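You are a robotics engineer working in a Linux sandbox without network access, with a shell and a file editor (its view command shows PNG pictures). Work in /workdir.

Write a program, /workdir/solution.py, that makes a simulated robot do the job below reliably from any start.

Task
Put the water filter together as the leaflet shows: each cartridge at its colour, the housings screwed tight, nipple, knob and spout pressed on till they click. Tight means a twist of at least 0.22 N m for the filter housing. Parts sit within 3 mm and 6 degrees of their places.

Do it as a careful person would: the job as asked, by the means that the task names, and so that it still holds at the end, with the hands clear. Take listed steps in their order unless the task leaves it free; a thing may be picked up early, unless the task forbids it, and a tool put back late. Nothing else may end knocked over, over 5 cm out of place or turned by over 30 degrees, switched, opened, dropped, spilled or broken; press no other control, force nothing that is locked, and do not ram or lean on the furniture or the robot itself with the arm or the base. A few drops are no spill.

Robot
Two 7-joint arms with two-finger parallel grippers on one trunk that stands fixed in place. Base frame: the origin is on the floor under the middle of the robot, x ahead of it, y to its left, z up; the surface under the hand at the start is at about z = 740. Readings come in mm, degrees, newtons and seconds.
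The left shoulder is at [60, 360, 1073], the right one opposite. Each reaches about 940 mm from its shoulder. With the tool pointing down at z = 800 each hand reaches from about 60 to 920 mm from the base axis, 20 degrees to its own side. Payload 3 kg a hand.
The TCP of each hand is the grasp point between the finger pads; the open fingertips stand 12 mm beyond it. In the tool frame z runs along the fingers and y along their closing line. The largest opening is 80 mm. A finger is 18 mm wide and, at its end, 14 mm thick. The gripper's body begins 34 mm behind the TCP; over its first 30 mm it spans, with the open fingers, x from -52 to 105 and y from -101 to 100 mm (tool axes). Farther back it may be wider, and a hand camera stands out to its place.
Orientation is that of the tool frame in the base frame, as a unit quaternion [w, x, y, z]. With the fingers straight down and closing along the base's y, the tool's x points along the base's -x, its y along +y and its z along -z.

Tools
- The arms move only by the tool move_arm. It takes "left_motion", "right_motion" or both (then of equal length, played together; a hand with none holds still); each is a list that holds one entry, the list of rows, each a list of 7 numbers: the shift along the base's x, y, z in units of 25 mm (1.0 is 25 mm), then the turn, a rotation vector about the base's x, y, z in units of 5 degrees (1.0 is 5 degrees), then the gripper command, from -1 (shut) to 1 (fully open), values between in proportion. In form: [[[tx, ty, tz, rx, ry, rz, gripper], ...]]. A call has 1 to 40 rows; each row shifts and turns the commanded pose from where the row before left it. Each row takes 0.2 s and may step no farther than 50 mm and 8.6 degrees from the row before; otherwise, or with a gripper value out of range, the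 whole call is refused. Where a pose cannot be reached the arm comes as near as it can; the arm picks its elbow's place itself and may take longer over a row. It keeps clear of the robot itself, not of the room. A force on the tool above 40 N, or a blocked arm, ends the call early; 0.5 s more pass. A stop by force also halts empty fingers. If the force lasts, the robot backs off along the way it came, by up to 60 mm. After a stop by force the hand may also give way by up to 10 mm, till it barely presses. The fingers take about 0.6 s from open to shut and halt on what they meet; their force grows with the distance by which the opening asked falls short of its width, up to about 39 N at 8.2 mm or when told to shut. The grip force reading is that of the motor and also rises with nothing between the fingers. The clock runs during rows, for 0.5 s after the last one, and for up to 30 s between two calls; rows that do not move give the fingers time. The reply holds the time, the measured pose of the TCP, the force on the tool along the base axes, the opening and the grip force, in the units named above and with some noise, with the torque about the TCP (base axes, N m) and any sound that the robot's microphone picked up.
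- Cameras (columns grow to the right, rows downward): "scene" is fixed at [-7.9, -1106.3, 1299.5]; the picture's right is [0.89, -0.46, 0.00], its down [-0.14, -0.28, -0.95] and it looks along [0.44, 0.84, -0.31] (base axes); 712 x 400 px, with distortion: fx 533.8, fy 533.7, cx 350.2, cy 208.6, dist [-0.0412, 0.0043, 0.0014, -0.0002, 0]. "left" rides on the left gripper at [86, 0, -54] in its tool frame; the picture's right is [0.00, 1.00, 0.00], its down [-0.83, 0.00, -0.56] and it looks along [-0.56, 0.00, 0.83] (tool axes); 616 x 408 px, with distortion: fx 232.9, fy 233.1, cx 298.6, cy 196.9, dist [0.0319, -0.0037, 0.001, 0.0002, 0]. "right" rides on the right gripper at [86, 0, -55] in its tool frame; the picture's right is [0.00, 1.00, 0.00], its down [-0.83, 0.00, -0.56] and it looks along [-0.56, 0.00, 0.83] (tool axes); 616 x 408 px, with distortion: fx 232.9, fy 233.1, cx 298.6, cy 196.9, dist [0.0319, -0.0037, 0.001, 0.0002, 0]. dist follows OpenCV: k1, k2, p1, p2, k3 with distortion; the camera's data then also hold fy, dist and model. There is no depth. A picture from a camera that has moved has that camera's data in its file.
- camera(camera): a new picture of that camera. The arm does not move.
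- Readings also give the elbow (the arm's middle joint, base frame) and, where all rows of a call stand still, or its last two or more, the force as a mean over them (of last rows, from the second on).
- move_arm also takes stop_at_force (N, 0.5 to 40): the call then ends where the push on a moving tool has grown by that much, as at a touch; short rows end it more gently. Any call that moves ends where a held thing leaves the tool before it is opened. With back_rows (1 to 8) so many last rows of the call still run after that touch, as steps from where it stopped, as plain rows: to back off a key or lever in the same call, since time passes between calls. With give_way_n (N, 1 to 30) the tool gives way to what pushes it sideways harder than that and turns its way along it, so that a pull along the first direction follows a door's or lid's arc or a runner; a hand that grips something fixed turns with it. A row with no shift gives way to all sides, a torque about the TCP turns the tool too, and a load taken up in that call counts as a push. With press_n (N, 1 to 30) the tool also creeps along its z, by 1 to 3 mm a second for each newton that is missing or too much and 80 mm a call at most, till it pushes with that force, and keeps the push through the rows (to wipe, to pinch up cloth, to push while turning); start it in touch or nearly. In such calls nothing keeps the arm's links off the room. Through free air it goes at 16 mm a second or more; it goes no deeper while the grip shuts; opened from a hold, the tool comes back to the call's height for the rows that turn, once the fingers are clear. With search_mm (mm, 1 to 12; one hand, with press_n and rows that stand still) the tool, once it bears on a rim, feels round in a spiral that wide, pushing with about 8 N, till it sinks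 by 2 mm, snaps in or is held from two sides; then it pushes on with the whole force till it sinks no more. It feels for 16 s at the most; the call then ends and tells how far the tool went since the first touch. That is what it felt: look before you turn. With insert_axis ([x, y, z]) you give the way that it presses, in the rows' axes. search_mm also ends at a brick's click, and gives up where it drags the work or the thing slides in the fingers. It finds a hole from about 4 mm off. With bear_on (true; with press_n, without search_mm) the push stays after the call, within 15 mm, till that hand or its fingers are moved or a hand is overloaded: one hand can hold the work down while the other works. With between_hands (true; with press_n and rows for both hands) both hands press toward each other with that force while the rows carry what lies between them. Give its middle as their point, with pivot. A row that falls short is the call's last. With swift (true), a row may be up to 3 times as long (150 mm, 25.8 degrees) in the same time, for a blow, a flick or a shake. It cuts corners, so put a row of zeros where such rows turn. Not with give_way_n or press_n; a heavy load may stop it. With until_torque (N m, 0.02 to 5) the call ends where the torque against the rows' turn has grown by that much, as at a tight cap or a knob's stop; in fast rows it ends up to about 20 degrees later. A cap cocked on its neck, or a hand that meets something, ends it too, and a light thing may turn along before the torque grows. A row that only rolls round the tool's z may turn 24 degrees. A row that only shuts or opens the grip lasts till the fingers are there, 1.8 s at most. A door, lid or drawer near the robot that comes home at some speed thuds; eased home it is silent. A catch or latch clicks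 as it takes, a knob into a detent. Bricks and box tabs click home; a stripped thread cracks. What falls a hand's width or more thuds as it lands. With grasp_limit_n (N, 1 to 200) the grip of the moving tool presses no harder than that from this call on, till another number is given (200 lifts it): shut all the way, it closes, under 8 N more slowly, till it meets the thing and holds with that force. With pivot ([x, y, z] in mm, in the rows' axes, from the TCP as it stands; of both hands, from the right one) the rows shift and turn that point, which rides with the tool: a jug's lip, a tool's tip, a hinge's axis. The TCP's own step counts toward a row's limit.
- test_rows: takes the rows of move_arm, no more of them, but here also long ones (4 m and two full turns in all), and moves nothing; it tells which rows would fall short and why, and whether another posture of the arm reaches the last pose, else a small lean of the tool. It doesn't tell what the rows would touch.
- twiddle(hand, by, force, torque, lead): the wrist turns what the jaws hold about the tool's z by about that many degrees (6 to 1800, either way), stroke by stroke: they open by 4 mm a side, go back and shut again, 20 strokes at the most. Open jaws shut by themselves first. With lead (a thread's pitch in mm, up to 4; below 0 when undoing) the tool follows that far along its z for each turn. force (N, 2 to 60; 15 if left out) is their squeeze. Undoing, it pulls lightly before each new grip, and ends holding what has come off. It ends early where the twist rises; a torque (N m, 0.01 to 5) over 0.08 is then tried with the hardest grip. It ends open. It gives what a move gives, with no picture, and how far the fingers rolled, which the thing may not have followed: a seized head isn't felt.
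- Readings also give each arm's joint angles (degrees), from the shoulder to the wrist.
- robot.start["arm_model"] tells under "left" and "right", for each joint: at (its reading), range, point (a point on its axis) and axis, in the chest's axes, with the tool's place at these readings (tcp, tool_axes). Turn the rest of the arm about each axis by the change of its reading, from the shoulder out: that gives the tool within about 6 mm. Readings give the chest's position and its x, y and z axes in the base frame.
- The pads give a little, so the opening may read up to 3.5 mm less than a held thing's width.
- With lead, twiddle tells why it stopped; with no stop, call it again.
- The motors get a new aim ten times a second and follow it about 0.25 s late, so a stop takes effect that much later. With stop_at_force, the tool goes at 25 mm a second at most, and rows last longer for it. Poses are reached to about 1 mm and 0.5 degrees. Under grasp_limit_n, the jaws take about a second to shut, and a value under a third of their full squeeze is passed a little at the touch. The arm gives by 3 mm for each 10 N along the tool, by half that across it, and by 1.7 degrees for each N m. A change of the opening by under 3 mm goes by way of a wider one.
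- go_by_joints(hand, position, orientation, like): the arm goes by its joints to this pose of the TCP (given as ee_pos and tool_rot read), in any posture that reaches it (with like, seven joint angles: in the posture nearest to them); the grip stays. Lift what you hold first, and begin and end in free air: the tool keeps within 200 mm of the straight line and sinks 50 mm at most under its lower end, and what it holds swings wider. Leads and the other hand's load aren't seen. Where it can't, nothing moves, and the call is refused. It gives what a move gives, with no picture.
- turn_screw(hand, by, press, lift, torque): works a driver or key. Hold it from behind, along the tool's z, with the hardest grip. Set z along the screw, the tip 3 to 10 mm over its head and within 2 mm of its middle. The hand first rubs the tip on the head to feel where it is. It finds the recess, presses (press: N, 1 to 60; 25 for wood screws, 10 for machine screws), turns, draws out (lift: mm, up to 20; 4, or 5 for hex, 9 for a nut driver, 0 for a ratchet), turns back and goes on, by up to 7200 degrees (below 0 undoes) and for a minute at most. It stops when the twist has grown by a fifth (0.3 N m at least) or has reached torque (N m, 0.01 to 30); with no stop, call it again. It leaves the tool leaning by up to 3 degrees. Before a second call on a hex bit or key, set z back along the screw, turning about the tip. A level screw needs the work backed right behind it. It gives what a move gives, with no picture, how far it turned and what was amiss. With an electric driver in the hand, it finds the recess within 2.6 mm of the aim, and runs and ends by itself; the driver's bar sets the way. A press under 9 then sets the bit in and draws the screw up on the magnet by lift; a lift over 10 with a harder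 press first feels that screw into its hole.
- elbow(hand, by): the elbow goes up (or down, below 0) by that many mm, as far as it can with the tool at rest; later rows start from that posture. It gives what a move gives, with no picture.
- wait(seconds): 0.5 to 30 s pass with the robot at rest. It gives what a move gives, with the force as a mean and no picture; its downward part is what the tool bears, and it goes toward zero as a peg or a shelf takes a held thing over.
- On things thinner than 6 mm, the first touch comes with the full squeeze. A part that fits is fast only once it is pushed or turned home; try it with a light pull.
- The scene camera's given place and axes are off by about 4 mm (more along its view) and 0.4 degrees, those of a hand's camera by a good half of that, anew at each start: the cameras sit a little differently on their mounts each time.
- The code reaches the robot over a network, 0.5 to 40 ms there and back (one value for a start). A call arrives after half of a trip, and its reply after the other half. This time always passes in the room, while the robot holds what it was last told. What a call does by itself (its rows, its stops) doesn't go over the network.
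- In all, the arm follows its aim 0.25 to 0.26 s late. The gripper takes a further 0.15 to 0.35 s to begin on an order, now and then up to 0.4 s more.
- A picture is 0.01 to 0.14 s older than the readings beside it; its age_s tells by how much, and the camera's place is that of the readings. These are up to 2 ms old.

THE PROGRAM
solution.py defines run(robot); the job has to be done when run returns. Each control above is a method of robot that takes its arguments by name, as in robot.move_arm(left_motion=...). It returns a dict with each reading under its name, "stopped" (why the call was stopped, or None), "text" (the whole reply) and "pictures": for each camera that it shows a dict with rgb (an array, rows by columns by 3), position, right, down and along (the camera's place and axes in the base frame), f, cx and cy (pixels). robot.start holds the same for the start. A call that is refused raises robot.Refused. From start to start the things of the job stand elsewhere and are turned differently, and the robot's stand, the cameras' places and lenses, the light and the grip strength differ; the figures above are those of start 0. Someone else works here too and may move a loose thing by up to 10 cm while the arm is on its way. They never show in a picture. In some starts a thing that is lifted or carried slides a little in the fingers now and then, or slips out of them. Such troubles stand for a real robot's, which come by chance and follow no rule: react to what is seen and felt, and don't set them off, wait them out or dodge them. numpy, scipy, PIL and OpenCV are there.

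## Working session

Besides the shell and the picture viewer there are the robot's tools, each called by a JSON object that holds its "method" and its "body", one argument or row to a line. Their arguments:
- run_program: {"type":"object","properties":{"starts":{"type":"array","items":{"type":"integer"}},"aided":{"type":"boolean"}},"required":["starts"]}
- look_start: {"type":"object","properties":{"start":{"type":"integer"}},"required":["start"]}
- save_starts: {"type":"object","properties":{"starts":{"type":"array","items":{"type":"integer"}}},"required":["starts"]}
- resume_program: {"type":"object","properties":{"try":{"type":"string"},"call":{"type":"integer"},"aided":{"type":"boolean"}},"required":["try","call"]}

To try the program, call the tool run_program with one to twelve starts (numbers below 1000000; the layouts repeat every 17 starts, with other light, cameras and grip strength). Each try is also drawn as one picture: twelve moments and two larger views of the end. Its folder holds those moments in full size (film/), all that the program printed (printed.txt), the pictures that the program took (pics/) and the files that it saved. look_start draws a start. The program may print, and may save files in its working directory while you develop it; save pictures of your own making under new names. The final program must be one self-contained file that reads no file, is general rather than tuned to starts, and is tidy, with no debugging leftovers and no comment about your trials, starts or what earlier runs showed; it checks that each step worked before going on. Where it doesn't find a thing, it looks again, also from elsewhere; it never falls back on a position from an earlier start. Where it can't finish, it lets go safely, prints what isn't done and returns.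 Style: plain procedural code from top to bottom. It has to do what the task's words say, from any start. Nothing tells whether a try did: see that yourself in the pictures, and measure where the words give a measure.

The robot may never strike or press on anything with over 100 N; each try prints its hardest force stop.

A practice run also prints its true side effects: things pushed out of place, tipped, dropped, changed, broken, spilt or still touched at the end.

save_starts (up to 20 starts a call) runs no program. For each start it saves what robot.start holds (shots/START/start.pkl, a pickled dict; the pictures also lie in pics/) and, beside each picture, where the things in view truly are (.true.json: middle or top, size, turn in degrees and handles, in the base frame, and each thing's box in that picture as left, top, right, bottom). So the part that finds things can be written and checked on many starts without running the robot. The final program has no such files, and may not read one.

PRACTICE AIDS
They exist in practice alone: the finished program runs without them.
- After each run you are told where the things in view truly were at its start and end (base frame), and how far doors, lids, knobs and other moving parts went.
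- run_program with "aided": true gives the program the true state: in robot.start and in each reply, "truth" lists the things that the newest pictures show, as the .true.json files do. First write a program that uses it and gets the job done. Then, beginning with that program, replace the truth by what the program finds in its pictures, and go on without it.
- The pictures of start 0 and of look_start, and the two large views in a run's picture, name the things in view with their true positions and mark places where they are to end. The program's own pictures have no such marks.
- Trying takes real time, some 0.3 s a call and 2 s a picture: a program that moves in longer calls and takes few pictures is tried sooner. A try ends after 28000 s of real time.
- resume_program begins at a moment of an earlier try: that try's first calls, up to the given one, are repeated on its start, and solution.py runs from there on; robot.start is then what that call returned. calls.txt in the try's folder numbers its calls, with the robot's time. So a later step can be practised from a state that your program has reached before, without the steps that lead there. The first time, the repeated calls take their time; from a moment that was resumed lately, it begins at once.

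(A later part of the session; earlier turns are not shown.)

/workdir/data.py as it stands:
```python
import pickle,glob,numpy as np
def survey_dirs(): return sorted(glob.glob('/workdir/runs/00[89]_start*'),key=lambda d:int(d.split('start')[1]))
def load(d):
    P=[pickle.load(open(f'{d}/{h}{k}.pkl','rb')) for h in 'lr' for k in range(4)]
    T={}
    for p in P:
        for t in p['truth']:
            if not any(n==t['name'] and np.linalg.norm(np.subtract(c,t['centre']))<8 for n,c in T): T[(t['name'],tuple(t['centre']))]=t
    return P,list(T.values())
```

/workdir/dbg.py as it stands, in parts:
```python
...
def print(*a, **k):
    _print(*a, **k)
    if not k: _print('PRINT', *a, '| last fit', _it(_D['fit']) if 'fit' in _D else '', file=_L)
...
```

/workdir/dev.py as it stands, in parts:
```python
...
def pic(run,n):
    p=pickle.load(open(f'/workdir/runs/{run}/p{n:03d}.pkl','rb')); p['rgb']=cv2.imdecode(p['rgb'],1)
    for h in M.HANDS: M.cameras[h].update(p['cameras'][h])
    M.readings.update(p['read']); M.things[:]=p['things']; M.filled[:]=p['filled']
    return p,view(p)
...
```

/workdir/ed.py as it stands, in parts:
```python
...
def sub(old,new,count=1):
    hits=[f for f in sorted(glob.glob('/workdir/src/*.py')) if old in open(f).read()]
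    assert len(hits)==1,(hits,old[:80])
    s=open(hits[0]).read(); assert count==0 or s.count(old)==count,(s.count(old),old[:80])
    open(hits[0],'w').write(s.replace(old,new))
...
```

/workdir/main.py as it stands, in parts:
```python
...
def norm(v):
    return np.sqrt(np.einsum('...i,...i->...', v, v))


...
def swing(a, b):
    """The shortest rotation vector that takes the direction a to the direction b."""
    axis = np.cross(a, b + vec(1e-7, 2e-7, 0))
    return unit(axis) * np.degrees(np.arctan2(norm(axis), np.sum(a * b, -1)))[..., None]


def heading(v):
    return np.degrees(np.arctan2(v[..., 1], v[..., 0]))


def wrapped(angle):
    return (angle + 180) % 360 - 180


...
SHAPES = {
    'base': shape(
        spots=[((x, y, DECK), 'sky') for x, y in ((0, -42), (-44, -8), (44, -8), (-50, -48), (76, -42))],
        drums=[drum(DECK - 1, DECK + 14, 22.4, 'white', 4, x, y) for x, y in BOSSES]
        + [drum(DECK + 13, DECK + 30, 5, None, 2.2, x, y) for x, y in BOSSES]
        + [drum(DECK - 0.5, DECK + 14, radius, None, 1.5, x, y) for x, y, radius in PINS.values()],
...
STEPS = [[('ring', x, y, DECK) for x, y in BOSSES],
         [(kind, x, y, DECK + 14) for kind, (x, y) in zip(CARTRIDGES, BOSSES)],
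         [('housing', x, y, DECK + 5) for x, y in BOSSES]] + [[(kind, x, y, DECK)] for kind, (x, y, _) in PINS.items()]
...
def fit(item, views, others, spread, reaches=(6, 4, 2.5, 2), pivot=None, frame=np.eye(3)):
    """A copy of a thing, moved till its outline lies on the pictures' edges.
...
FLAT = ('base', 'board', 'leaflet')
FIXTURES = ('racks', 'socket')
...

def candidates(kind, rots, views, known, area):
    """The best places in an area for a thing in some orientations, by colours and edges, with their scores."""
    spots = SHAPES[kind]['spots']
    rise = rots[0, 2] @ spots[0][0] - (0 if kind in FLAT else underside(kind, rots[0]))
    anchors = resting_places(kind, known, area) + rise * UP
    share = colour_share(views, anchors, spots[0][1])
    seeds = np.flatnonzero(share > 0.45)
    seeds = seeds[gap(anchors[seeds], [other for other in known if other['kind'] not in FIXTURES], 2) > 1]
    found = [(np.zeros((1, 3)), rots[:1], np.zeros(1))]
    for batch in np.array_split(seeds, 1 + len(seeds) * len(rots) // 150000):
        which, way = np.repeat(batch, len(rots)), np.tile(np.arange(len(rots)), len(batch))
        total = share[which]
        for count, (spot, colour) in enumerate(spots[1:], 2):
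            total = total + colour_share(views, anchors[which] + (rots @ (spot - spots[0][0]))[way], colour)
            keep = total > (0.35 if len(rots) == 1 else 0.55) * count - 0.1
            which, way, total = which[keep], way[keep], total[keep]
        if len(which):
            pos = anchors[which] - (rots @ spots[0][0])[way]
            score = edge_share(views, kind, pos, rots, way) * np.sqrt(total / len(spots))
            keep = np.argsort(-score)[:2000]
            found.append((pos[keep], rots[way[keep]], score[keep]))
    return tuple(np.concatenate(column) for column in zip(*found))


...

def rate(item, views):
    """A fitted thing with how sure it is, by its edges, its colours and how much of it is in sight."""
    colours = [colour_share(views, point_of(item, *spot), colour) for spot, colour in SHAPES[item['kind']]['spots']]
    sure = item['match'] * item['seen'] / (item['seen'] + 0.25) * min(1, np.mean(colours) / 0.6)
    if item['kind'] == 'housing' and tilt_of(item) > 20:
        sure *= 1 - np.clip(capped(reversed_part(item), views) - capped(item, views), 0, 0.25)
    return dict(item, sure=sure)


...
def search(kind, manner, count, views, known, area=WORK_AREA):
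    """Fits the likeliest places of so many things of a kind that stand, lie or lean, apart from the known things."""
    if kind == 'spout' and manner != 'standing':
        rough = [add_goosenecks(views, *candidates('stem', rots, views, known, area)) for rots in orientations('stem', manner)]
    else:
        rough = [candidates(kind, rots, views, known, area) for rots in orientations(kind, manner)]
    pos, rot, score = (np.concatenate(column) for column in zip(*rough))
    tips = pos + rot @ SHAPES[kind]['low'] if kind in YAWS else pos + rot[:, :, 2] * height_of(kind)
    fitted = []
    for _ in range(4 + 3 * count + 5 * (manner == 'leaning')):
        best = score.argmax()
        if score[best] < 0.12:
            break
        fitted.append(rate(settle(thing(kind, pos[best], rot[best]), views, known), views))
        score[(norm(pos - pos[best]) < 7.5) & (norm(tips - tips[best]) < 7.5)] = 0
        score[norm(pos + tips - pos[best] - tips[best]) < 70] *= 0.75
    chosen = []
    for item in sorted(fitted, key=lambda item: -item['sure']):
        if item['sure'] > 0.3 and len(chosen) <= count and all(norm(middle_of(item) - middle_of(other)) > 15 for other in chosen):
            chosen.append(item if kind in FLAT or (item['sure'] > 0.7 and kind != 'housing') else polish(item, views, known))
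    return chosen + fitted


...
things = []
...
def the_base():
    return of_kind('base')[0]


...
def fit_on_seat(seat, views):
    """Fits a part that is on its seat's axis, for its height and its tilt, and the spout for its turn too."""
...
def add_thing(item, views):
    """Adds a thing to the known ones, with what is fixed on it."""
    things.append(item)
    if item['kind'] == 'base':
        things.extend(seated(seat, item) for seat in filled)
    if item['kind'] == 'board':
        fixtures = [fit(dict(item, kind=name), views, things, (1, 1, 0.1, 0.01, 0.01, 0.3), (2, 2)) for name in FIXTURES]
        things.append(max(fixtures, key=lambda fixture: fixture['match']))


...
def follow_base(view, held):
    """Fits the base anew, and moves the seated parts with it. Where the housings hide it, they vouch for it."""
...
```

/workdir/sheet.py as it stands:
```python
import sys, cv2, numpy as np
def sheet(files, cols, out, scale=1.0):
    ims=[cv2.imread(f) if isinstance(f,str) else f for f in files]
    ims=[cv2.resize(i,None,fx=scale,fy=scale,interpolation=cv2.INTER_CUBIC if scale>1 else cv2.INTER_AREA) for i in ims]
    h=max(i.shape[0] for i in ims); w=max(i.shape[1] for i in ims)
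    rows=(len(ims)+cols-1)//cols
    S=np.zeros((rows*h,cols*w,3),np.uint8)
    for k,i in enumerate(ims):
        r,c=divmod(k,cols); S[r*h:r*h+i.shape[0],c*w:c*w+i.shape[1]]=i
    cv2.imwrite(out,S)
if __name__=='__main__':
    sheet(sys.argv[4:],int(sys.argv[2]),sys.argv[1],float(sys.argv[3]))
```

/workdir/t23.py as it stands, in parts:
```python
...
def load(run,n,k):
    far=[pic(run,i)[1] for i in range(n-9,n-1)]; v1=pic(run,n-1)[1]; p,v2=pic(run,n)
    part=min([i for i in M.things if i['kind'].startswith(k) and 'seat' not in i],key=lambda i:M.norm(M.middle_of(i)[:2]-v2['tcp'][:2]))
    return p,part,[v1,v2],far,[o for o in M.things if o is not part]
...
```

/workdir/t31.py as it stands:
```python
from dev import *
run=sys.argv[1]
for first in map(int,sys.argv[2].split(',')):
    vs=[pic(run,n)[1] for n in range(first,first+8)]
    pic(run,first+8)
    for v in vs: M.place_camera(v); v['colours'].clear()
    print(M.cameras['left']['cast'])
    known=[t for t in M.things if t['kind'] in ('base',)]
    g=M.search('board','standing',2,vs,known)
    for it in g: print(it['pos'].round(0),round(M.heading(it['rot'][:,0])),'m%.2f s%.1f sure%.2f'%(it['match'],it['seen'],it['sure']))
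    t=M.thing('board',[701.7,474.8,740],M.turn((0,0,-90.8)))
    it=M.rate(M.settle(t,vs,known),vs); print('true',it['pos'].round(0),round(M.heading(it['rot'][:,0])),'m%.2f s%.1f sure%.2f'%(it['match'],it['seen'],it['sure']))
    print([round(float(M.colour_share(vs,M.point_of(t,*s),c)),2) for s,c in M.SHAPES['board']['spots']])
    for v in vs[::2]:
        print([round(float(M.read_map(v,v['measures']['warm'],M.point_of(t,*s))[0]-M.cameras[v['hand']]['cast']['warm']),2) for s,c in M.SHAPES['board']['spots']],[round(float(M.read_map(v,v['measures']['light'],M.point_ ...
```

```bash
cd /workdir && export OMP_NUM_THREADS=1 && cat > t30.py <<'E'
from dev import *
import pickle,glob,re
for d in sorted(glob.glob('runs/01[3-7]_*')+glob.glob('runs/022_*')):
    fs=sorted(glob.glob(d+'/state*.pkl'),key=lambda f:int(re.findall(r'state(\d+)',f)[0]))
    seen=[]
    for f in fs:
        s=pickle.load(open(f,'rb'))
        x=' '.join(f"{t['kind'][:2]}{t['pos'][:2].round(0).astype(int).tolist() if t['kind'] in ('board','leaflet') else ''}{round(M.heading(t['rot'][:,0])) if t['kind']=='board' else ''}:{t.get('sure' if t['kind'] in M.FLAT else 'match',0):.2f}" for t in s['things'] if t['kind'] in('board','racks','socket','leaflet'))
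        if x not in seen: seen.append(x)
    if seen: print(d[5:],seen[0]); 
    if len(seen)>1: print('           ',seen[-1])
E
python3 t30.py
```

```text
014_start10 le[1025, 1]:0.71 bo[686, -342]-86:0.62 so:0.62 bo[680, 352]-94:0.59 ra:0.47
014_start6 le[894, 132]:0.73 bo[604, 444]-95:0.64 ra:0.52 bo[608, -216]-90:0.57 so:0.48
            le[894, 130]:0.71 bo[604, 444]-95:0.70 ra:0.54 bo[608, -216]-90:0.63 so:0.48
015_start1 le[1022, 113]:0.67 bo[691, 395]-100:0.65 ra:0.48 bo[696, -231]-98:0.57 so:0.56
            le[1026, 114]:0.62 bo[696, -231]-99:0.70 so:0.60 bo[691, 396]-100:0.68 ra:0.62
015_start12 le[901, 15]:0.69 bo[609, 361]-90:0.59 ra:0.39 bo[594, -270]-100:0.53 so:0.42
            le[904, 15]:0.63 bo[593, -270]-100:0.62 so:0.46 bo[610, 361]-89:0.61 ra:0.54
015_start14 le[953, 164]:0.71 bo[630, 450]-83:0.65 ra:0.54 bo[637, -235]-99:0.59 so:0.49
            le[953, 165]:0.76 bo[631, 450]-82:0.69 ra:0.59 bo[638, -234]-99:0.58 so:0.56
015_start2 le[990, 145]:0.74 bo[699, 417]-88:0.67 ra:0.59 bo[710, -215]-90:0.63 so:0.66
015_start3 le[869, 101]:0.76 bo[553, 382]-88:0.70 ra:0.39 bo[557, -289]-90:0.63 so:0.45
015_start4 le[919, 139]:0.68 bo[604, -202]-91:0.63 so:0.50 bo[608, 465]-90:0.60 ra:0.36
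            le[920, 140]:0.73 bo[604, -201]-91:0.70 so:0.53 bo[608, 465]-90:0.67 ra:0.51
015_start7 le[912, 42]:0.74 bo[596, 369]-89:0.67 ra:0.44 bo[598, -310]-97:0.60 so:0.45
            le[913, 40]:0.76 bo[596, 370]-89:0.68 ra:0.79 bo[598, -310]-97:0.62 so:0.55
015_start9 le[840, -40]:0.66 bo[524, 267]-93:0.63 ra:0.39 bo[557, -366]-90:0.62 so:0.43
            le[841, -40]:0.71 bo[524, 266]-93:0.69 ra:0.62 bo[557, -366]-90:0.63 so:0.48
016_start17 le[888, -1]:0.68 bo[589, 388]-87:0.59 ra:0.53 bo[600, -256]-90:0.57 so:0.49
            le[889, -3]:0.71 bo[599, -255]-90:0.71 so:0.53 bo[589, 388]-87:0.70 ra:0.66
016_start22 le[924, 25]:0.77 bo[577, 321]-91:0.62 ra:0.43 bo[596, -316]-86:0.56 so:0.49
            le[926, 25]:0.79 bo[577, 320]-91:0.72 ra:0.52 bo[595, -317]-86:0.71 so:0.48
016_start23 le[893, 133]:0.72 bo[603, 445]-95:0.62 ra:0.36 bo[608, -215]-90:0.61 so:0.54
            le[894, 132]:0.75 bo[608, -214]-90:0.62 so:0.47 bo[603, 445]-95:0.61 ra:0.49
016_start25 le[859, 94]:0.75 bo[558, -266]-90:0.66 so:0.50 bo[557, 364]-90:0.62 ra:0.58
            le[859, 94]:0.78 bo[557, 364]-90:0.71 ra:0.74 bo[557, -265]-90:0.64 so:0.50
016_start28 le[1022, 61]:0.70 bo[710, -217]-90:0.61 so:0.62 bo[686, 424]-81:0.56 ra:0.43
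            le[1024, 59]:0.75 bo[710, -216]-90:0.68 so:0.60 bo[686, 424]-81:0.63 ra:0.48
016_start30 le[875, 44]:0.77 bo[587, 301]-91:0.65 ra:0.58 bo[611, -343]-88:0.65 so:0.54
016_start32 le[1010, 47]:0.66 bo[678, 350]-94:0.57 ra:0.35 bo[715, -273]-89:0.53 so:0.57
016_start33 le[989, 172]:0.69 bo[702, 475]-91:0.60 ra:0.51 bo[710, -165]-90:0.52 so:0.46
            le[991, 173]:0.59 bo[710, -164]-90:0.71 so:0.70 bo[702, 475]-91:0.69 ra:0.69
016_start35 le[1023, 115]:0.76 bo[690, 395]-100:0.65 ra:0.50 bo[697, -231]-99:0.59 so:0.55
            le[1025, 111]:0.78 bo[690, 396]-100:0.72 ra:0.59 bo[696, -231]-99:0.64 so:0.57
017_start36 bo[698, 416]-88:0.61 ra:0.51 le[990, 141]:0.71 bo[709, -216]-90:0.51 so:0.49
            bo[710, -215]-90:0.67 so:0.69 bo[699, 415]-88:0.65 ra:0.66 le[989, 143]:0.65
017_start37 bo[552, 382]-88:0.65 ra:0.33 bo[556, -289]-91:0.56 so:0.46 le[868, 100]:0.68
            bo[557, -290]-91:0.76 so:0.54 bo[552, 382]-88:0.73 ra:0.59 le[869, 98]:0.70
017_start38 bo[607, 465]-90:0.70 ra:0.47 bo[603, -202]-91:0.69 so:0.51 le[918, 140]:0.74
            bo[608, 465]-90:0.76 ra:0.68 bo[603, -201]-91:0.73 so:0.79 le[919, 140]:0.75
017_start41 bo[597, 370]-89:0.67 ra:0.38 bo[599, -310]-97:0.66 so:0.52 le[913, 42]:0.68
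            bo[600, -309]-97:0.78 so:0.83 bo[598, 370]-89:0.70 ra:0.62 le[912, 40]:0.73
017_start43 bo[524, 267]-93:0.69 ra:0.49 bo[558, -366]-90:0.66 so:0.45 le[841, -39]:0.62
            bo[524, 267]-93:0.78 ra:0.59 bo[558, -367]-90:0.72 so:0.74 le[841, -37]:0.58
017_start44 bo[680, 352]-94:0.61 ra:0.53 bo[686, -342]-86:0.59 so:0.59 le[1027, 2]:0.72
            bo[686, -343]-86:0.79 so:0.74 bo[680, 353]-94:0.78 ra:0.67 le[1026, 0]:0.75
017_start45 bo[711, -215]-90:0.57 so:0.55 le[1024, 62]:0.64 bo[687, 425]-81:0.53 ra:0.46
            bo[687, 424]-81:0.74 ra:0.69 bo[710, -214]-90:0.72 so:0.67 le[1026, 62]:0.49
017_start46 bo[609, 361]-90:0.67 ra:0.52 bo[594, -270]-100:0.58 so:0.43 le[903, 15]:0.65
            bo[611, 360]-90:0.77 ra:0.71 bo[595, -269]-101:0.72 so:0.59 le[903, 13]:0.73
017_start48 bo[631, 450]-83:0.67 ra:0.58 bo[638, -234]-99:0.58 so:0.51 le[952, 164]:0.74
            bo[632, 449]-82:0.77 ra:0.67 bo[638, -233]-99:0.71 so:0.72 le[953, 165]:0.73
022_start51 bo[589, 388]-87:0.62 ra:0.52 bo[600, -256]-90:0.56 so:0.44 le[888, 0]:0.66
            bo[589, 389]-87:0.75 ra:0.57 bo[600, -255]-90:0.69 so:0.56 le[888, -2]:0.72
022_start52 bo[691, 396]-100:0.66 ra:0.47 bo[697, -231]-99:0.59 so:0.53 le[1025, 115]:0.70
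            bo[697, -230]-99:0.72 so:0.61 bo[691, 396]-100:0.69 ra:0.60 le[1026, 115]:0.63
022_start56 bo[577, 321]-91:0.67 ra:0.57 bo[596, -316]-86:0.61 so:0.49 le[925, 26]:0.77
            bo[576, 309]-89:0.77 ra:0.63 bo[595, -317]-86:0.76 so:0.56 le[926, 27]:0.74
022_start57 bo[603, 444]-95:0.64 ra:0.55 le[894, 131]:0.68 bo[607, -215]-90:0.53 so:0.47
            bo[604, 445]-95:0.74 ra:0.61 bo[609, -216]-90:0.72 so:0.56 le[893, 130]:0.73
022_start59 bo[557, -266]-90:0.66 so:0.48 bo[558, 364]-90:0.64 ra:0.58 le[857, 95]:0.70
            bo[558, 364]-90:0.73 ra:0.71 bo[561, -268]-90:0.70 so:0.70 le[860, 94]:0.73
022_start64 bo[611, -343]-88:0.60 so:0.55 bo[587, 302]-91:0.60 ra:0.36 le[875, 44]:0.71
            bo[612, -343]-88:0.72 so:0.66 bo[588, 302]-91:0.70 ra:0.54 le[875, 44]:0.75
022_start66 bo[678, 350]-94:0.63 ra:0.45 le[1010, 47]:0.75 bo[714, -274]-89:0.53 so:0.55
            bo[678, 351]-94:0.77 ra:0.64 bo[714, -274]-89:0.70 so:0.63 le[1011, 45]:0.79
022_start67 bo[709, -165]-90:0.62 so:0.56 le[990, 170]:0.74 bo[338, 666]180:0.44 ra:0.04
            bo[709, -165]-90:0.75 so:0.74 bo[702, 475]-91:0.75 ra:0.63 le[990, 173]:0.73
```

```bash
cd /workdir && export OMP_NUM_THREADS=1 && cp -r src src_022 && cat ed.py && cat > e1.py <<'E'
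from ed import *
sub('''def candidates(kind, rots, views, known, area):
    """The best places in an area for a thing in some orientations, by colours and edges, with their scores."""
    spots = SHAPES[kind]['spots']
''','''def candidates(kind, rots, views, known, area, order=1):
    """The best places in an area for a thing in some orientations, by colours and edges, with their scores."""
    spots = SHAPES[kind]['spots'][::order]
''')
sub('''        rough = [candidates(kind, rots, views, known, area) for rots in orientations(kind, manner)]
''','''        # A part may stand on the first spots of a flat thing, so these are also tried from the last.
        rough = [candidates(kind, rots, views, known, area, order)
                 for rots in orientations(kind, manner) for order in ((1, -1) if kind in FLAT else (1,))]
''')
sub('''def rate(item, views):
''','''def fixture_of(board, views):
    """What is fixed on a board: the racks or the spout's socket."""
    fixtures = [fit(dict(board, kind=kind), views, [], (1, 1, 0.1, 0.01, 0.01, 0.3), (2, 2)) for kind in FIXTURES]
    return max(fixtures, key=lambda fixture: fixture['match'])


def rate(item, views):
''')
sub('''    return dict(item, sure=sure)
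''','''    if item['kind'] == 'board':
        sure *= min(1, fixture_of(item, views)['match'] / 0.3)
    return dict(item, sure=sure)
''')
sub('''        fixtures = [fit(dict(item, kind=name), views, things, (1, 1, 0.1, 0.01, 0.01, 0.3), (2, 2)) for name in FIXTURES]
        things.append(max(fixtures, key=lambda fixture: fixture['match']))
''','''        things.append(fixture_of(item, views))
''')
E
python3 e1.py; time python3 t31.py 022_start67 1,9 | grep -v "^\[[-0-9]*\.[0-9]"
```

```text
import glob
def sub(old,new,count=1):
    hits=[f for f in sorted(glob.glob('/workdir/src/*.py')) if old in open(f).read()]
    assert len(hits)==1,(hits,old[:80])
    s=open(hits[0]).read(); assert count==0 or s.count(old)==count,(s.count(old),old[:80])
    open(hits[0],'w').write(s.replace(old,new))
def func(name,new):
    import re
    for f in sorted(glob.glob('/workdir/src/*.py')):
        s=open(f).read(); m=re.search(r'^def '+name+r'\(.*?(?=^\S|\Z)',s[:],re.S|re.M) if ('def '+name+'(') in s else None
        if m:
            a=m.start(); n=re.search(r'\n\n\n(?=\S)|\n*\Z',s[a:]); b=a+n.end()
            open(f,'w').write(s[:a]+(new.strip('\n')+'\n\n\n' if new.strip() else '')+s[b:]); return
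    raise Exception(name)
{'red': -0.029819130897521973, 'blue': -0.022945165634155273, 'warm': -0.006873965263366699}
[702. 475. 739.] -91 m0.70 s4.3 sure0.66
[ 709. -165.  740.] -90 m0.66 s5.6 sure0.64
[1021.  198.  740.] 177 m0.52 s3.3 sure0.32
[702. 475. 739.] -91 m0.70 s4.3 sure0.66
[ 709. -165.  740.] -90 m0.66 s5.6 sure0.64
[1017.  109.  740.] -3 m0.54 s3.2 sure0.15
[1036.   88.  740.] -93 m0.53 s3.2 sure0.25
[1021.  198.  740.] 177 m0.52 s3.3 sure0.32
[1017.  109.  740.] 177 m0.54 s3.2 sure0.26
[1021.  190.  740.] -3 m0.50 s3.5 sure0.26
[ 616. -649.  740.] -180 m0.44 s2.5 sure0.07
[1040.  168.  740.] -93 m0.50 s3.4 sure0.24
[1072.  193.  740.] 179 m0.35 s2.5 sure0.20
true [702. 475. 739.] -91 m0.70 s4.3 sure0.66
{'red': -0.029819130897521973, 'blue': -0.022945165634155273, 'warm': -0.006873965263366699}
[ 709. -165.  740.] -90 m0.73 s3.5 sure0.68
[702. 475. 739.] -91 m0.72 s3.3 sure0.67
[ 709. -165.  740.] -90 m0.73 s3.5 sure0.68
[702. 475. 739.] -91 m0.72 s3.3 sure0.67
[ 709. -165.  740.] -90 m0.73 s3.5 sure0.68
[1017.  104.  740.] 177 m0.49 s1.7 sure0.22
[ 619. -165.  740.] -90 m0.42 s3.5 sure0.03
[1023.  230.  740.] 177 m0.50 s1.6 sure0.29
[1017.  104.  740.] -3 m0.49 s1.7 sure0.27
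[1019.  160.  740.] -3 m0.43 s1.8 sure0.27
[ 709. -100.  740.] -90 m0.46 s2.9 sure0.20
[ 599. -143.  740.] -180 m0.38 s3.2 sure0.08
true [702. 475. 739.] -91 m0.72 s3.3 sure0.67
real	0m11.330s
user	0m11.200s
sys	0m0.164s
```

```bash
cd /workdir && for s in 59 64 66 67; do echo "== $s"; grep -v "pic [0-9]" runs/022_start$s/log.txt | grep -B5 "touched something" | grep -v SURVEY | cut -c1-210; done
```

```text
== 59
    #564 t1305 r 40  p[565.7 -175.2 889.4] F[-1 1 0] o80.1 j[10 12 8 137 -65 18 -183] e1364 
    #565 t1306 r 4  p[565.8 -176.1 828.8] F[-0 0 0] o80.1 j[13 22 4 132 -81 16 -168] e1335 
 close spout [564.0 -233.8 756.1] t80.4 m0.61 s3.2 sure0.57 err[0.2 -1.7 -0.5] truetilt82 yaw-172.0 moved [0.0 0.0 0.0]
    #567 t1307 r 2  p[565.7 -173.3 818.3] F[-0 0 0] o26.6 j[14 24 4 131 -82 16 -167] e1328 
    #568 t1310 r 10 stop_=6 p[565.6 -172.9 772.0] F[0 0 0] o26.6 j[15 31 2 127 -92 16 -156] e1303 stopped in row 10 (right hand): touch
PRINT Looking again: the hand touched something on its way to the spout | last fit spout [563.5 -235.3 756.1] t80.4 m0.36 s0.6 sure0.57 err[1.4 -3.0 -0.5] truetilt82 yaw-172.0
== 64
    #421 t990 l 14  p[398.3 638.0 1118.2] F[-1 -1 0] o79.6 j[-24 -22 -13 134 -6 68 -35] e1392 
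    #422 t995 r 20  p[544.7 -133.1 849.5] F[-0 -0 1] o79.6 j[10 22 12 124 14 43 -94] e1334 
 close spout [556.7 -188.2 784.4] t92.3 m0.62 s2.3 sure0.56 err[-0.1 -1.6 3.7] truetilt90 yaw92.0 moved [0.0 0.0 0.0]
    #424 t996 r 2  p[541.6 -132.4 839.3] F[-1 -1 1] o26.7 j[10 23 12 124 14 43 -94] e1332 
    #425 t999 r 10 stop_=6 p[540.3 -131.6 809.3] F[0 -0 -0] o26.7 j[11 27 12 124 13 39 -94] e1317 stopped in row 9 (right hand): touch
PRINT Looking again: the hand touched something on its way to the spout | last fit spout [559.6 -188.8 784.4] t92.3 m0.48 s1.0 sure0.56 err[1.0 -2.1 3.7] truetilt90 yaw92.0
== 66
CARRY #373 real810 nipple left c15.8 h18 [728 194 760] lean23 yaw-86 -> [691 -210 769] lean55 yaw-180 
    #374 t891 l 24  p[726.3 194.3 820.1] F[1 -0 0] o80.0 j[2 42 9 98 27 38 -98] e1253 
 close nipple [728.6 176.3 760.5] t97.9 m0.74 s0.9 sure0.59 err[0.1 0.2 1.5] truetilt98 yaw175.0 moved [-0.2 0.3 0.0]
    #376 t893 l 2  p[728.3 194.4 811.2] F[0 0 0] o38.0 j[2 43 9 97 27 38 -98] e1248 
    #377 t895 l 10 stop_=6 p[729.0 192.9 780.1] F[-1 0 0] o38.1 j[2 47 10 95 27 36 -99] e1229 stopped in row 9 (left hand): touch
PRINT Looking again: the hand touched something on its way to the nipple | last fit nipple [728.6 176.3 760.5] t97.9 m0.74 s0.9 sure0.67 err[0.1 0.2 1.5] truetilt98 yaw175.0
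== 67
    #399 t910 r 19  p[397.4 -642.6 1121.0] F[0 -0 -1] o79.8 j[-6 -24 -30 133 -12 69 -30] e1392 
    #400 t916 l 24  p[539.0 -131.2 818.1] F[0 -0 0] o79.7 j[21 45 28 100 -51 37 76] e1246 
 close knob [542.0 -130.3 740.3] t0.0 m0.89 s1.0 sure0.65 err[0.0 -0.3 0.3] truetilt0 yaw48.0 moved [-0.1 0.0 0.0]
    #402 t917 l 2  p[543.0 -129.7 803.9] F[0 0 0] o43.7 j[21 47 28 99 -53 37 77] e1238 
    #403 t920 l 10 stop_=6 p[544.4 -132.6 757.6] F[0 0 0] o43.7 j[24 52 25 96 -55 34 79] e1209 stopped in row 10 (left hand): touch
PRINT Looking again: the hand touched something on its way to the knob | last fit spout [673.7 -244.5 749.7] t1.5 m0.83 s0.1 sure0.70 err[0.3 0.2 1.4] truetilt1 yaw-90.0
--
    #470 t1063 r 8  p[398.6 -639.7 1121.1] F[0 1 1] o79.9 j[-8 -24 -28 133 -12 69 -30] e1394 
    #471 t1068 l 23  p[598.8 -44.4 834.5] F[0 -0 0] o80.3 j[20 38 21 107 -82 36 28] e1275 
 close spout [635.6 -133.4 761.2] t81.6 m0.67 s3.0 sure0.62 err[1.4 -1.2 3.1] truetilt81 yaw-145.0 moved [0.0 0.0 0.0]
    #473 t1070 l 2  p[600.5 -47.6 826.1] F[-0 0 0] o26.7 j[20 40 21 106 -82 37 29] e1266 
    #474 t1072 l 10 stop_=6 p[602.0 -47.8 797.6] F[-0 -0 1] o26.6 j[21 43 20 104 -85 36 32] e1250 stopped in row 8 (left hand): touch
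PRINT Looking again: the hand touched something on its way to the spout | last fit spout [636.3 -135.7 761.2] t81.6 m0.43 s0.9 sure0.62 err[1.7 -3.7 3.1] truetilt81 yaw-145.0
```

```bash
cd /workdir && for d in runs/01[5-7]_* runs/022_*; do echo -n "${d#runs/} "; grep -A0 -B1 "onseat spout" $d/log.txt | tail -2 | sed 's/.*truetilt/tilt/' | tr '\n' ' '; echo; done; grep -v "pic [0-9]" runs/022_start52/log.txt | tail -42 | grep -v SURVEY | cut -c1-170
```

```text
015_start1 
015_start12 
015_start14 tilt0 yaw-110.0 h-109.6 tilt0 yaw-109.0 off [-0.0 -0.0 0.0] 
015_start2 tilt0 yaw142.0 h141.8 tilt0 yaw141.0 off [-0.1 0.1 0.0] 
015_start3 tilt0 yaw169.0 h169.4 tilt0 yaw168.0 off [-0.1 -0.0 -0.0] 
015_start4 
015_start7 
015_start9 tilt0 yaw99.0 h99.2 tilt0 yaw99.0 off [-0.0 0.0 -0.0] 
016_start17 tilt0 yaw76.0 h75.4 tilt0 yaw76.0 off [-0.0 0.1 -0.0] 
016_start22 
016_start23 tilt0 yaw79.0 h79.3 tilt0 yaw79.0 off [-0.0 -0.0 -0.0] 
016_start25 tilt0 yaw89.0 h88.7 tilt0 yaw87.0 off [-0.0 0.3 -0.0] 
016_start28 tilt0 yaw-22.0 h-22.3 tilt0 yaw-22.0 off [-0.0 -0.0 0.0] 
016_start30 tilt0 yaw93.0 h92.9 tilt0 yaw91.0 off [-0.0 0.1 -0.0] 
016_start32 tilt0 yaw-99.0 h-99.3 tilt0 yaw-98.0 off [0.0 0.1 -0.0] 
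016_start33 
016_start35 tilt0 yaw-1.0 h-0.7 tilt0 yaw-1.0 off [0.0 -0.0 0.0] 
017_start36 tilt0 yaw141.0 h141.4 tilt0 yaw141.0 off [-0.0 0.0 0.0] 
017_start37 
017_start38 tilt0 yaw-87.0 h-86.6 tilt0 yaw-87.0 off [-0.1 0.0 -0.0] 
017_start41 tilt0 yaw-2.0 h-1.8 tilt0 yaw9.0 off [0.1 -0.0 0.0] 
017_start43 
017_start44 
017_start45 tilt0 yaw-22.0 h-22.1 tilt0 yaw-23.0 off [-0.1 0.0 -0.0] 
017_start46 tilt0 yaw-4.0 h-4.6 tilt0 yaw0.0 off [0.1 0.0 -0.0] 
017_start48 
022_start51 tilt0 yaw75.0 h74.3 tilt0 yaw74.0 off [-0.0 0.0 -0.0] 
022_start52 tilt0 yaw0.0 h0.2 tilt0 yaw4.0 off [-0.0 0.0 -0.0] 
022_start56 
022_start57 tilt0 yaw79.0 h78.6 tilt0 yaw80.0 off [0.0 -0.0 -0.0] 
022_start59 tilt0 yaw88.0 h87.5 tilt0 yaw86.0 off [-0.0 -0.0 -0.0] 
022_start64 tilt0 yaw92.0 h91.6 tilt0 yaw92.0 off [-0.0 0.2 -0.0] 
022_start66 tilt0 yaw-100.0 h-100.3 tilt0 yaw-100.0 off [0.0 0.1 -0.0] 
022_start67 tilt0 yaw-172.0 h-172.1 tilt0 yaw-171.0 off [-0.0 -0.0 -0.0] 
    #676 t1590 r 1  p[648.8 -306.2 838.8] F[-0 0 -1] o9.8 j[-28 42 17 110 73 71 31] e1253 
    #677 t1591 r 1  p[648.6 -307.3 838.0] F[-0 -0 -0] o9.8 j[-28 42 17 110 73 71 31] e1254 
    #678 t1593 r 40 stop_=7 p[649.1 -307.5 838.0] F[0 1 -1] o9.8 j[-28 43 17 110 73 71 31] e1254 stopped in row 4 (right hand): touch
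    #679 t1598 r 4 press=8 searc=4 p[648.1 -309.6 823.1] F[0 -0 0] o9.8 j[-28 45 16 109 72 71 31] e1238 the right tool went since the first touch: [-1.0, -2.0, -14.9] | s
    #680 t1600 r 19 stop_=6 p[648.3 -309.8 823.1] F[0 0 0] o9.8 j[-28 45 16 109 72 71 31] e1243 stopped in row 4 (right hand): touch
    #681 t1601 r 1 grasp=200 p[648.3 -309.8 823.2] F[0 0 0] o26.6 j[-28 45 16 109 72 71 31] e1243 
    #682 t1603 r 9  p[642.3 -348.6 888.7] F[1 1 -1] o26.6 j[-31 36 15 112 70 76 36] e1281 
    #683 t1610 r 31  p[649.9 -303.3 923.6] F[-0 0 -1] o79.9 j[-9 19 15 117 -7 45 -20] e1346 
    #685 t1614 r 19  p[647.8 -305.5 928.0] F[0 1 1] o79.9 j[-22 20 29 118 -13 46 -125] e1346 
    #687 t1621 r 29  p[652.8 -302.8 927.9] F[-1 -0 -0] o79.9 j[0 18 5 117 -3 45 67] e1349 
 study spout [648.9 -304.5 749.0] t2.1 m0.78 s2.4 sure0.71 err[-0.2 0.1 0.4] truetilt2 yaw82.0 [0.04 -0.00 1.00]
CARRY #688 real1366 spout right c7.7 h157 [656 -305 906] lean17 yaw2 -> [769 0 929] lean15 yaw-80 ('spout', 108.0, -45.0, 32.0)
    #689 t1625 r 15  p[654.1 -304.1 967.0] F[-1 0 -0] o79.9 j[-6 25 12 98 -4 75 6] e1331 
 close spout [649.2 -304.6 749.0] t2.1 m0.83 s0.8 sure0.63 err[0.1 -0.2 0.4] truetilt2 yaw82.0 moved [0.3 -0.1 -0.0]
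    #691 t1627 r 2  p[655.0 -305.6 955.4] F[1 0 -0] o26.8 j[-6 26 12 98 -4 74 6] e1325 
    #692 t1629 r 10 stop_=6 p[656.8 -305.6 909.4] F[-0 0 -0] o26.8 j[-7 30 13 100 -5 69 7] e1308 
    #693 t1630 r 2  p[657.0 -304.6 904.9] F[0 0 -0] o26.8 j[-7 30 13 100 -5 68 8] e1307 
    #694 t1632 r 1 grasp=200 p[656.7 -304.1 905.0] F[0 1 0] o10.5 j[-7 30 13 100 -5 68 7] e1309 
    #695 t1634 r 9 stop_=10 p[656.2 -304.9 938.5] F[-1 -0 -0] o10.5 j[-7 27 14 99 -4 71 7] e1320 
    #696 t1638 r 18  p[770.2 -0.1 967.1] F[-0 1 -1] o10.5 j[20 54 7 53 9 70 101] e1194 
 inhand shift[-0.0 -0.0 -0.0] turn[1.0 0.1 2.4] m0.68 err[-1.8 -0.6 -0.1] truetilt2 yaw2.0
 base base [660.2 46.2 740.6] t0.0 m0.89 s0.2 sure0.30 err[0.2 0.2 0.6] truetilt0 yaw0.0 h0.1
    #698 t1640 r 3  p[768.5 0.6 946.7] F[0 0 -1] o10.5 j[20 53 7 57 9 66 98] e1196 
    #699 t1640 r 1  p[768.5 0.6 946.5] F[-0 0 -1] o10.5 j[20 53 7 57 9 66 98] e1196 
    #700 t1641 r 1  p[768.5 0.6 946.4] F[0 1 -1] o10.5 j[20 53 7 57 9 66 98] e1196 
    #701 t1642 r 1  p[769.1 -0.2 946.1] F[-1 0 -1] o10.5 j[20 53 7 57 9 66 98] e1195 
    #702 t1646 r 27 stop_=7 p[768.4 -0.0 929.2] F[0 -1 -1] o10.5 j[20 54 7 58 9 64 98] e1194 heard: snap | stopped in row 20 (right hand): touch
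    #703 t1650 r 18 stop_=12 p[768.4 -0.0 929.2] F[-0 -2 1] o10.5 j[20 54 7 59 9 64 98] e1194 stopped in row 13 (right hand): touch
    #704 t1651 r 13 stop_=3.5 p[768.5 -0.0 929.2] F[-0 -1 -1] o10.5 j[20 54 7 58 9 64 98] e1194 stopped in row 4 (right hand): touch
    #705 t1652 r 1 grasp=200 p[769.3 0.8 929.2] F[-1 -0 -0] o27.4 j[20 54 7 58 9 64 98] e1195 
    #706 t1654 r 7  p[768.2 0.2 983.5] F[0 -0 0] o27.4 j[20 52 7 55 9 70 99] e1204 
 base base [660.3 46.2 740.6] t0.0 m0.89 s0.2 sure0.40 err[0.3 1.2 0.6] truetilt0 yaw0.0 h0.2
 onseat spout [768.4 1.5 772.6] t0.2 m0.69 s0.9 sure0.54 err[-0.2 -0.2 0.2] truetilt0 yaw4.0 off [-0.0 0.0 -0.0]
    #708 t1659 r 22  p[399.0 -639.5 1119.1] F[-0 0 -0] o27.4 j[-15 -22 -22 133 -9 68 -32] e1392 
    #709 t1662 l 10  p[483.4 577.1 1054.4] F[-0 -1 1] o80.1 j[-0 2 -23 116 -9 84 -21] e1386 
    #712 t1664 l 6  p[672.0 575.4 1036.5] F[1 0 -0] o80.1 j[-3 30 -19 82 4 84 -22] e1313 
    #715 t1667 l 8  p[671.0 261.7 1036.9] F[1 -2 0] o80.1 j[16 23 -9 91 5 81 6] e1332 
    #718 t1669 l 6  p[486.8 267.7 1051.9] F[0 0 0] o80.1 j[18 -3 -7 123 4 84 9] e1392 
    #721 t1673 l 14  p[395.7 639.4 1123.2] F[-1 -1 1] o80.1 j[1 -26 -36 132 -16 71 -26] e1385 
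    #722 t1675 r 8  p[403.8 -638.8 1116.9] F[0 1 -1] o80.1 j[-22 -21 -16 133 -6 67 -34] e1394 
PRINT The water filter is put together. | last fit spout [768.9 1.2 772.8] t0.2 m0.70 s1.5 sure0.00 err[0.9 -0.3 0.5] truetilt0 yaw4.0
```

```bash
cd /workdir && export OMP_NUM_THREADS=1 && cat > t32.py <<'E'
from dev import *
import re
for d in sorted(glob.glob('runs/01[5-9]_*')+glob.glob('runs/02*_*')):
    L=open(d+'/log.txt').read().split('\n'); out=[]
    for i,l in enumerate(L):
        if l.startswith(' onseat spout') and L[i-1].startswith(' base') and 'pic' in L[i-2]:
            n=int(L[i-2].split()[2]); p,v=pic(d[5:],n)
            seat=M.STEPS[-1][0]
            try: M.follow_base(v,p['plan']['goal'])
            except Exception as e: print(e)
            part=M.fit_on_seat(seat,[v]); b=M.the_base()
            T={t['name']:t['yaw'] for t in p['truth']}
            out.append('est %.1f true %.0f m%.2f'%(M.wrapped(M.heading(part['rot'][:,0])-M.heading(b['rot'][:,0])),M.wrapped(T.get('swivel spout',999)-T.get('filter base',0)),part['match']))
    if out: print(d[5:],out)
E
python3 t32.py
```

```text
015_start14 ['est 0.2 true 1 m0.75']
015_start2 ['est -0.1 true -1 m0.68']
015_start3 ['est -0.9 true -1 m0.50']
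015_start9 ['est 1.5 true 0 m0.69']
016_start17 ['est 1.8 true 0 m0.70']
016_start23 ['est -2.6 true 0 m0.66']
016_start25 ['est 0.2 true -2 m0.66']
016_start28 ['est -0.3 true 0 m0.67']
016_start30 ['est -1.5 true -2 m0.81']
016_start32 ['est 1.5 true 1 m0.73']
016_start35 ['est -0.6 true 0 m0.75']
017_start36 ['est 0.6 true 0 m0.57']
017_start38 ['est -1.1 true 0 m0.63']
017_start41 ['est 11.0 true 11 m0.68']
017_start45 ['est -1.5 true -1 m0.65']
017_start46 ['est 1.4 true 4 m0.66']
018_start41 ['est 1.2 true 3 m0.66']
021_start43 ['est 2.1 true 0 m0.75']
022_start51 ['est 1.5 true -1 m0.65']
022_start52 ['est 3.2 true 4 m0.69']
022_start57 ['est 5.0 true 7 m0.40', 'est 12.7 true 13 m0.75', 'est 0.8 true 1 m0.68']
022_start59 ['est 7.2 true 7 m0.56', 'est -2.0 true -2 m0.75']
022_start64 ['est 0.9 true 0 m0.78']
022_start66 ['est 0.3 true 0 m0.71']
022_start67 ['est 1.0 true 1 m0.74']
```

```bash
cd /workdir && export OMP_NUM_THREADS=1 && cat > t32.py <<'E'
from dev import *
import re
E=[]
for d in sorted(glob.glob('runs/01[5-9]_*')+glob.glob('runs/02*_*')):
    L=open(d+'/log.txt').read().split('\n'); out=[]
    for i,l in enumerate(L):
        if l.startswith(' onseat spout') and L[i-1].startswith(' base') and 'pic' in L[i-2]:
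            n=int(L[i-2].split()[2]); p,v=pic(d[5:],n)
            seat=M.STEPS[-1][0]
            try: M.follow_base(v,p['plan']['goal'])
            except Exception as e: print(e)
            part=M.fit_on_seat(seat,[v]); b=M.the_base()
            T={t['name']:t['yaw'] for t in p['truth']}
            e=lambda part: M.wrapped(M.heading(part['rot'][:,0])-M.heading(b['rot'][:,0]))-M.wrapped(T.get('swivel spout',999)-T.get('filter base',0))
            row=[e(part)]
            for sp,re_ in (((2,2,.2,.4,.4,4),(3,2,2)),((4,4,1,.2,.2,6),(4,3,2,2)),((4,4,2,1,1,10),(4,3,2,2)),((.2,.2,.2,.4,.4,6),(4,3,2,2))):
                q=M.fit(part,[v],M.things,sp,re_,part['pos']); row.append(e(q))
            E.append(row); print(d[5:],np.array(row),round(float(M.norm(M.swing(-M.UP,v['tool'][:,2])))))
print(np.sqrt(np.mean(np.square(E),0)),abs(np.array(E)).max(0))
E
python3 t32.py; grep -v "pic [0-9]" runs/022_start57/log.txt | grep -A22 -m1 "spout does not look right" | cut -c1-200
```

```text
015_start14 [-0.8  -0.74 -0.76 -0.73 -0.77] 0
015_start2 [0.94 1.38 1.32 1.47 1.31] 15
015_start3 [ 0.09  0.12 -0.14 -0.07  0.04] 0
015_start9 [1.49 1.58 1.53 1.59 1.59] 0
016_start17 [1.81 1.69 1.86 2.05 1.77] 0
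016_start23 [-2.57 -2.49 -2.44 -2.53 -2.43] 15
016_start25 [2.16 2.48 2.35 2.52 2.19] 15
016_start28 [-0.27 -0.27 -0.18 -0.11 -0.29] 0
016_start30 [0.53 0.62 0.87 0.69 0.68] 0
016_start32 [0.52 0.1  0.16 0.09 0.12] 2
016_start35 [-0.62 -0.54 -0.69 -0.81 -0.58] 16
017_start36 [0.63 0.71 0.79 0.88 0.68] 15
017_start38 [-1.12 -1.11 -1.09 -1.52 -1.02] 1
017_start41 [ 0.04  0.31 -0.39 -0.78  0.22] 1
017_start45 [-0.55 -0.63  0.09  0.09  0.31] 1
017_start46 [-2.57 -2.66 -2.71 -2.62 -2.63] 0
018_start41 [-1.76 -1.84 -1.92 -1.71 -2.  ] 0
021_start43 [2.13 2.33 2.27 2.46 2.44] 0
022_start51 [2.48 2.44 2.19 2.33 2.46] 1
022_start52 [-0.8  -0.81 -0.86 -0.57 -0.9 ] 15
022_start57 [-2.04 -1.66 -1.66 -1.12 -1.65] 30
022_start57 [-0.34 -0.58 -0.54 -0.87 -0.69] 15
022_start57 [-0.22 -0.18 -0.19 -0.22 -0.18] 0
022_start59 [0.2  0.21 0.2  0.22 0.34] 16
022_start59 [0.02 0.19 0.19 0.2  0.24] 0
022_start64 [0.87 0.8  0.73 0.91 0.53] 0
022_start66 [0.27 0.08 0.1  0.04 0.41] 0
022_start67 [0.05 0.37 0.37 0.39 0.23] 0
[1.3  1.33 1.32 1.36 1.32] [2.57 2.66 2.71 2.62 2.63]
PRINT Looking again: the spout does not look right on its seat | last fit spout [726.1 180.9 772.1] t0.1 m0.16 s0.7 sure0.00 err[-7.3 11.7 0.6] truetilt4 yaw86.0
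    #530 t1302 r 11 stop_=15 p[724.2 180.4 1030.7] F[-1 0 0] o27.4 j[26 55 31 54 -49 56 -127] e1199 
    #531 t1309 r 31  p[399.4 -641.8 1118.3] F[-0 0 0] o27.4 j[-48 -21 7 133 3 67 -42] e1398 
    #532 t1311 l 10  p[487.1 574.6 1054.9] F[0 0 -0] o80.2 j[-30 2 7 116 -9 84 -20] e1385 
    #535 t1313 l 6  p[669.0 575.5 1035.2] F[-0 -0 0] o80.2 j[-24 28 8 83 -8 83 -15] e1315 
    #538 t1316 l 8  p[670.4 264.4 1037.3] F[-0 0 0] o80.2 j[-6 23 17 91 -4 81 12] e1332 
    #541 t1318 l 6  p[486.7 264.5 1054.2] F[-0 -1 -0] o80.2 j[-7 -4 18 123 5 84 8] e1392 
 onseat spout [726.5 180.2 772.1] t1.4 m0.69 s1.5 sure0.50 err[-7.0 -8.1 0.5] truetilt4 yaw86.0 off [0.0 0.1 -0.0]
SURVEY 11 real1177  spo [726 180 772] t3 0.56
CARRY #543 real1177 spout left c-21.8 h151 [733 182 923] lean13 yaw-12 -> [726 180 923] lean15 yaw-11 ('spout', 108.0, -45.0, 32.0)
    #544 t1324 r 8  p[400.3 -639.4 1118.9] F[-0 0 0] o79.9 j[-57 -21 16 133 6 68 -44] e1397 
    #545 t1326 l 11  p[733.0 181.5 982.6] F[1 1 0] o80.2 j[-3 26 20 102 -12 41 9] e1324 
 close spout [726.0 179.6 772.1] t2.5 m0.71 s0.9 sure0.55 err[-3.4 -6.1 -0.6] truetilt4 yaw86.0 moved [-0.2 -0.5 0.0]
    #547 t1328 l 2  p[733.3 181.3 973.7] F[0 -0 -0] o27.1 j[-4 27 21 102 -11 40 4] e1320 
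    #548 t1330 l 10 stop_=6 p[731.9 181.4 927.3] F[1 0 0] o27.1 j[-3 31 19 103 -13 35 5] e1306 
    #549 t1331 l 2  p[732.9 180.8 923.0] F[-0 -0 -0] o27.1 j[-3 31 19 103 -13 35 5] e1305 
    #550 t1332 l 1 grasp=200 p[730.5 180.6 922.8] F[-8 1 1] o10.7 j[-3 31 19 104 -13 35 5] e1302 heard: snap
    #551 t1335 l 13 stop_=3.5 p[728.9 180.7 923.0] F[-11 2 2] o10.7 j[-3 31 19 104 -13 34 5] e1305 stopped in row 8 (left hand): touch
    #552 t1336 l 3  p[729.8 179.6 923.9] F[-1 1 2] o10.7 j[1 30 16 105 -15 32 15] e1309 heard: pop
    #553 t1338 l 18 stop_=12 p[726.1 180.5 922.6] F[-10 3 3] o10.7 j[1 29 15 106 -15 31 15] e1311 heard: snap | stopped in row 6 (left hand): touch
    #554 t1340 l 13 stop_=3.5 p[726.7 180.5 922.7] F[-0 0 -0] o10.7 j[1 29 16 106 -15 32 15] e1311 stopped in row 9 (left hand): touch
    #555 t1341 l 1 grasp=200 p[726.6 180.5 922.7] F[-0 -0 0] o26.7 j[1 29 16 106 -15 32 15] e1311 
    #556 t1343 l 7  p[727.3 179.9 978.0] F[0 -1 -1] o26.7 j[-0 24 17 105 -13 38 13] e1327 
```

```bash
cd /workdir && awk 'length>120 {print FILENAME":"FNR": "$0}' src/*.py; cat > unused.py <<'E'
import ast,re,glob
s=''.join(open(f).read() for f in sorted(glob.glob('/workdir/src/[a-z]_*.py')))
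t=ast.parse(s)
loads=[n.id for n in ast.walk(t) if isinstance(n,ast.Name) and isinstance(n.ctx,ast.Load)]
for n in t.body:
    names=[n.name] if isinstance(n,(ast.FunctionDef,ast.ClassDef)) else [x.id for x in ast.walk(n) if isinstance(x,ast.Name) and isinstance(x.ctx,ast.Store)]
    for x in names:
        if x not in loads and x!='_': print('unused global',x)
    if isinstance(n,ast.FunctionDef):
        l={x.id for x in ast.walk(n) if isinstance(x,ast.Name) and isinstance(x.ctx,ast.Load)}
        st={x.id for x in ast.walk(n) if isinstance(x,ast.Name) and isinstance(x.ctx,ast.Store)}|{a.arg for a in n.args.args}
        if st-l-{'_'}: print('unused local',n.name,st-l-{'_'})
import builtins
defined={n.name for n in ast.walk(t) if isinstance(n,(ast.FunctionDef,ast.ClassDef))}|{x.id for x in ast.walk(t) if isinstance(x,ast.Name) and isinstance(x.ctx,ast.Store)}|{a.arg for a in ast.walk(t) if isinstance(a,ast.arg)}|set(dir(builtins))|{'np','cv2','Rotation','trouble'}
print('undefined',set(loads)-defined)
E
python3 unused.py
```

```text
src/a_shapes.py:76: BEYOND_SPOUT = vec((0, 0, -7), (0, 0, -14), (0, 0, 190), (0, 0, 200), (0, 14, 175), (0, -74, 175), (0, -60, 138), (0, -60, 190))
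src/a_shapes.py:99:     bounds = [middle + sign * (norm(axes[:, :2]) * half[0] + abs(axes[:, 2]) * half[2] if is_round else abs(axes) @ half)
src/b_vision.py:68:     measures = dict(red=red - green, blue=blue - green, warm=red - blue, light=light - np.median(light[:size[1] * 5 // 8]),
src/b_vision.py:172:         step = np.linalg.solve(rows.T * trust @ rows + np.diag(stiffness), rows.T @ (trust * shifts) - stiffness * moved)
src/b_vision.py:238:     views = [without_sight_of(view, [item for item in others if item['kind'] in ('leaflet', 'housing')]) for view in views]
src/b_vision.py:279:     camera['cast'] = {key: float(read_map(view, view['measures'][key], white)[0].mean()) for key in ('red', 'blue', 'warm')}
src/c_search.py:8: YAWS = {'base': range(0, 360, 4), 'board': range(-180, 0, 4), 'leaflet': range(-130, -50, 3), 'spout': range(0, 360, 12)}
src/c_search.py:88:     return colour_share([view for view in views if unit(view['eye'] - middle) @ housing['rot'][:, 2] > 0.55], middle, 'blue')
src/c_search.py:112:         return fit(item, views, others + [seated(seat, item) for seat in filled if kind == 'base'], RESTING, (8, 6, 4, 4, 2.5, 2))
src/c_search.py:147:     twins = [other for other in others if other['kind'] == item['kind'] and norm(middle_of(other) - middle_of(item)) < 15]
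src/c_search.py:161:     return max([item] + [rate(settle(start, views, others), views) for start in starts], key=lambda fitted: fitted['sure'])
src/c_search.py:167:         rough = [add_goosenecks(views, *candidates('stem', rots, views, known, area)) for rots in orientations('stem', manner)]
src/c_search.py:184:         if item['sure'] > 0.3 and len(chosen) <= count and all(norm(middle_of(item) - middle_of(other)) > 15 for other in chosen):
src/c_search.py:185:             chosen.append(item if kind in FLAT or (item['sure'] > 0.7 and kind != 'housing') else polish(item, views, known))
src/d_plan.py:26:     return np.vstack([lattice(*(np.linspace(a + radius, b - radius, 1 + int(np.ceil((b - a - 2 * radius) / radius / 1.5)))
src/d_plan.py:141:     costs[allowed] += pose_costs(hand, place[allowed], axes[allowed], (grip['width'], grip['width'] + SLACK), others, part,
src/d_plan.py:160:     return dict(part=part, take=take, left_as=leaning, leave={hand: hold_costs(hand, leaning, others) for hand in HANDS})
src/d_plan.py:181:         plans.append(dict(cost=total.min() + stays * (-10 if 'seat' in goal else 3), hand=hand, part=source['part'], goal=goal,
src/d_plan.py:297:         if direct or not targets or not any(np.isfinite(cost).any() for source in sources for cost in source['take'].values()):
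src/d_plan.py:298:             plan = min((carry_plan(source, target) for source in sources for target in targets), key=cost_of, default=NO_PLAN)
src/d_plan.py:321:         plan = min((carry_plan(source, stop) for source in sources_of(loose[k], others) for stop in stops), key=cost_of, default=NO_PLAN)
src/e_move.py:196:     find_kinds([kind for kind in COUNTS if kind in GRIPS], ('as before', 'standing', 'lying', 'leaning'), views, former, doubted)
src/f_job.py:46:     plan['part'] = thing(kind, fitted['pos'] + change @ (plan['part']['pos'] - loose['pos']), change @ plan['part']['rot'])
src/f_job.py:59:     """Lets go and lifts the hand. The fingertips first come off the deck round a ring, or out from under the gooseneck."""
undefined set()
```

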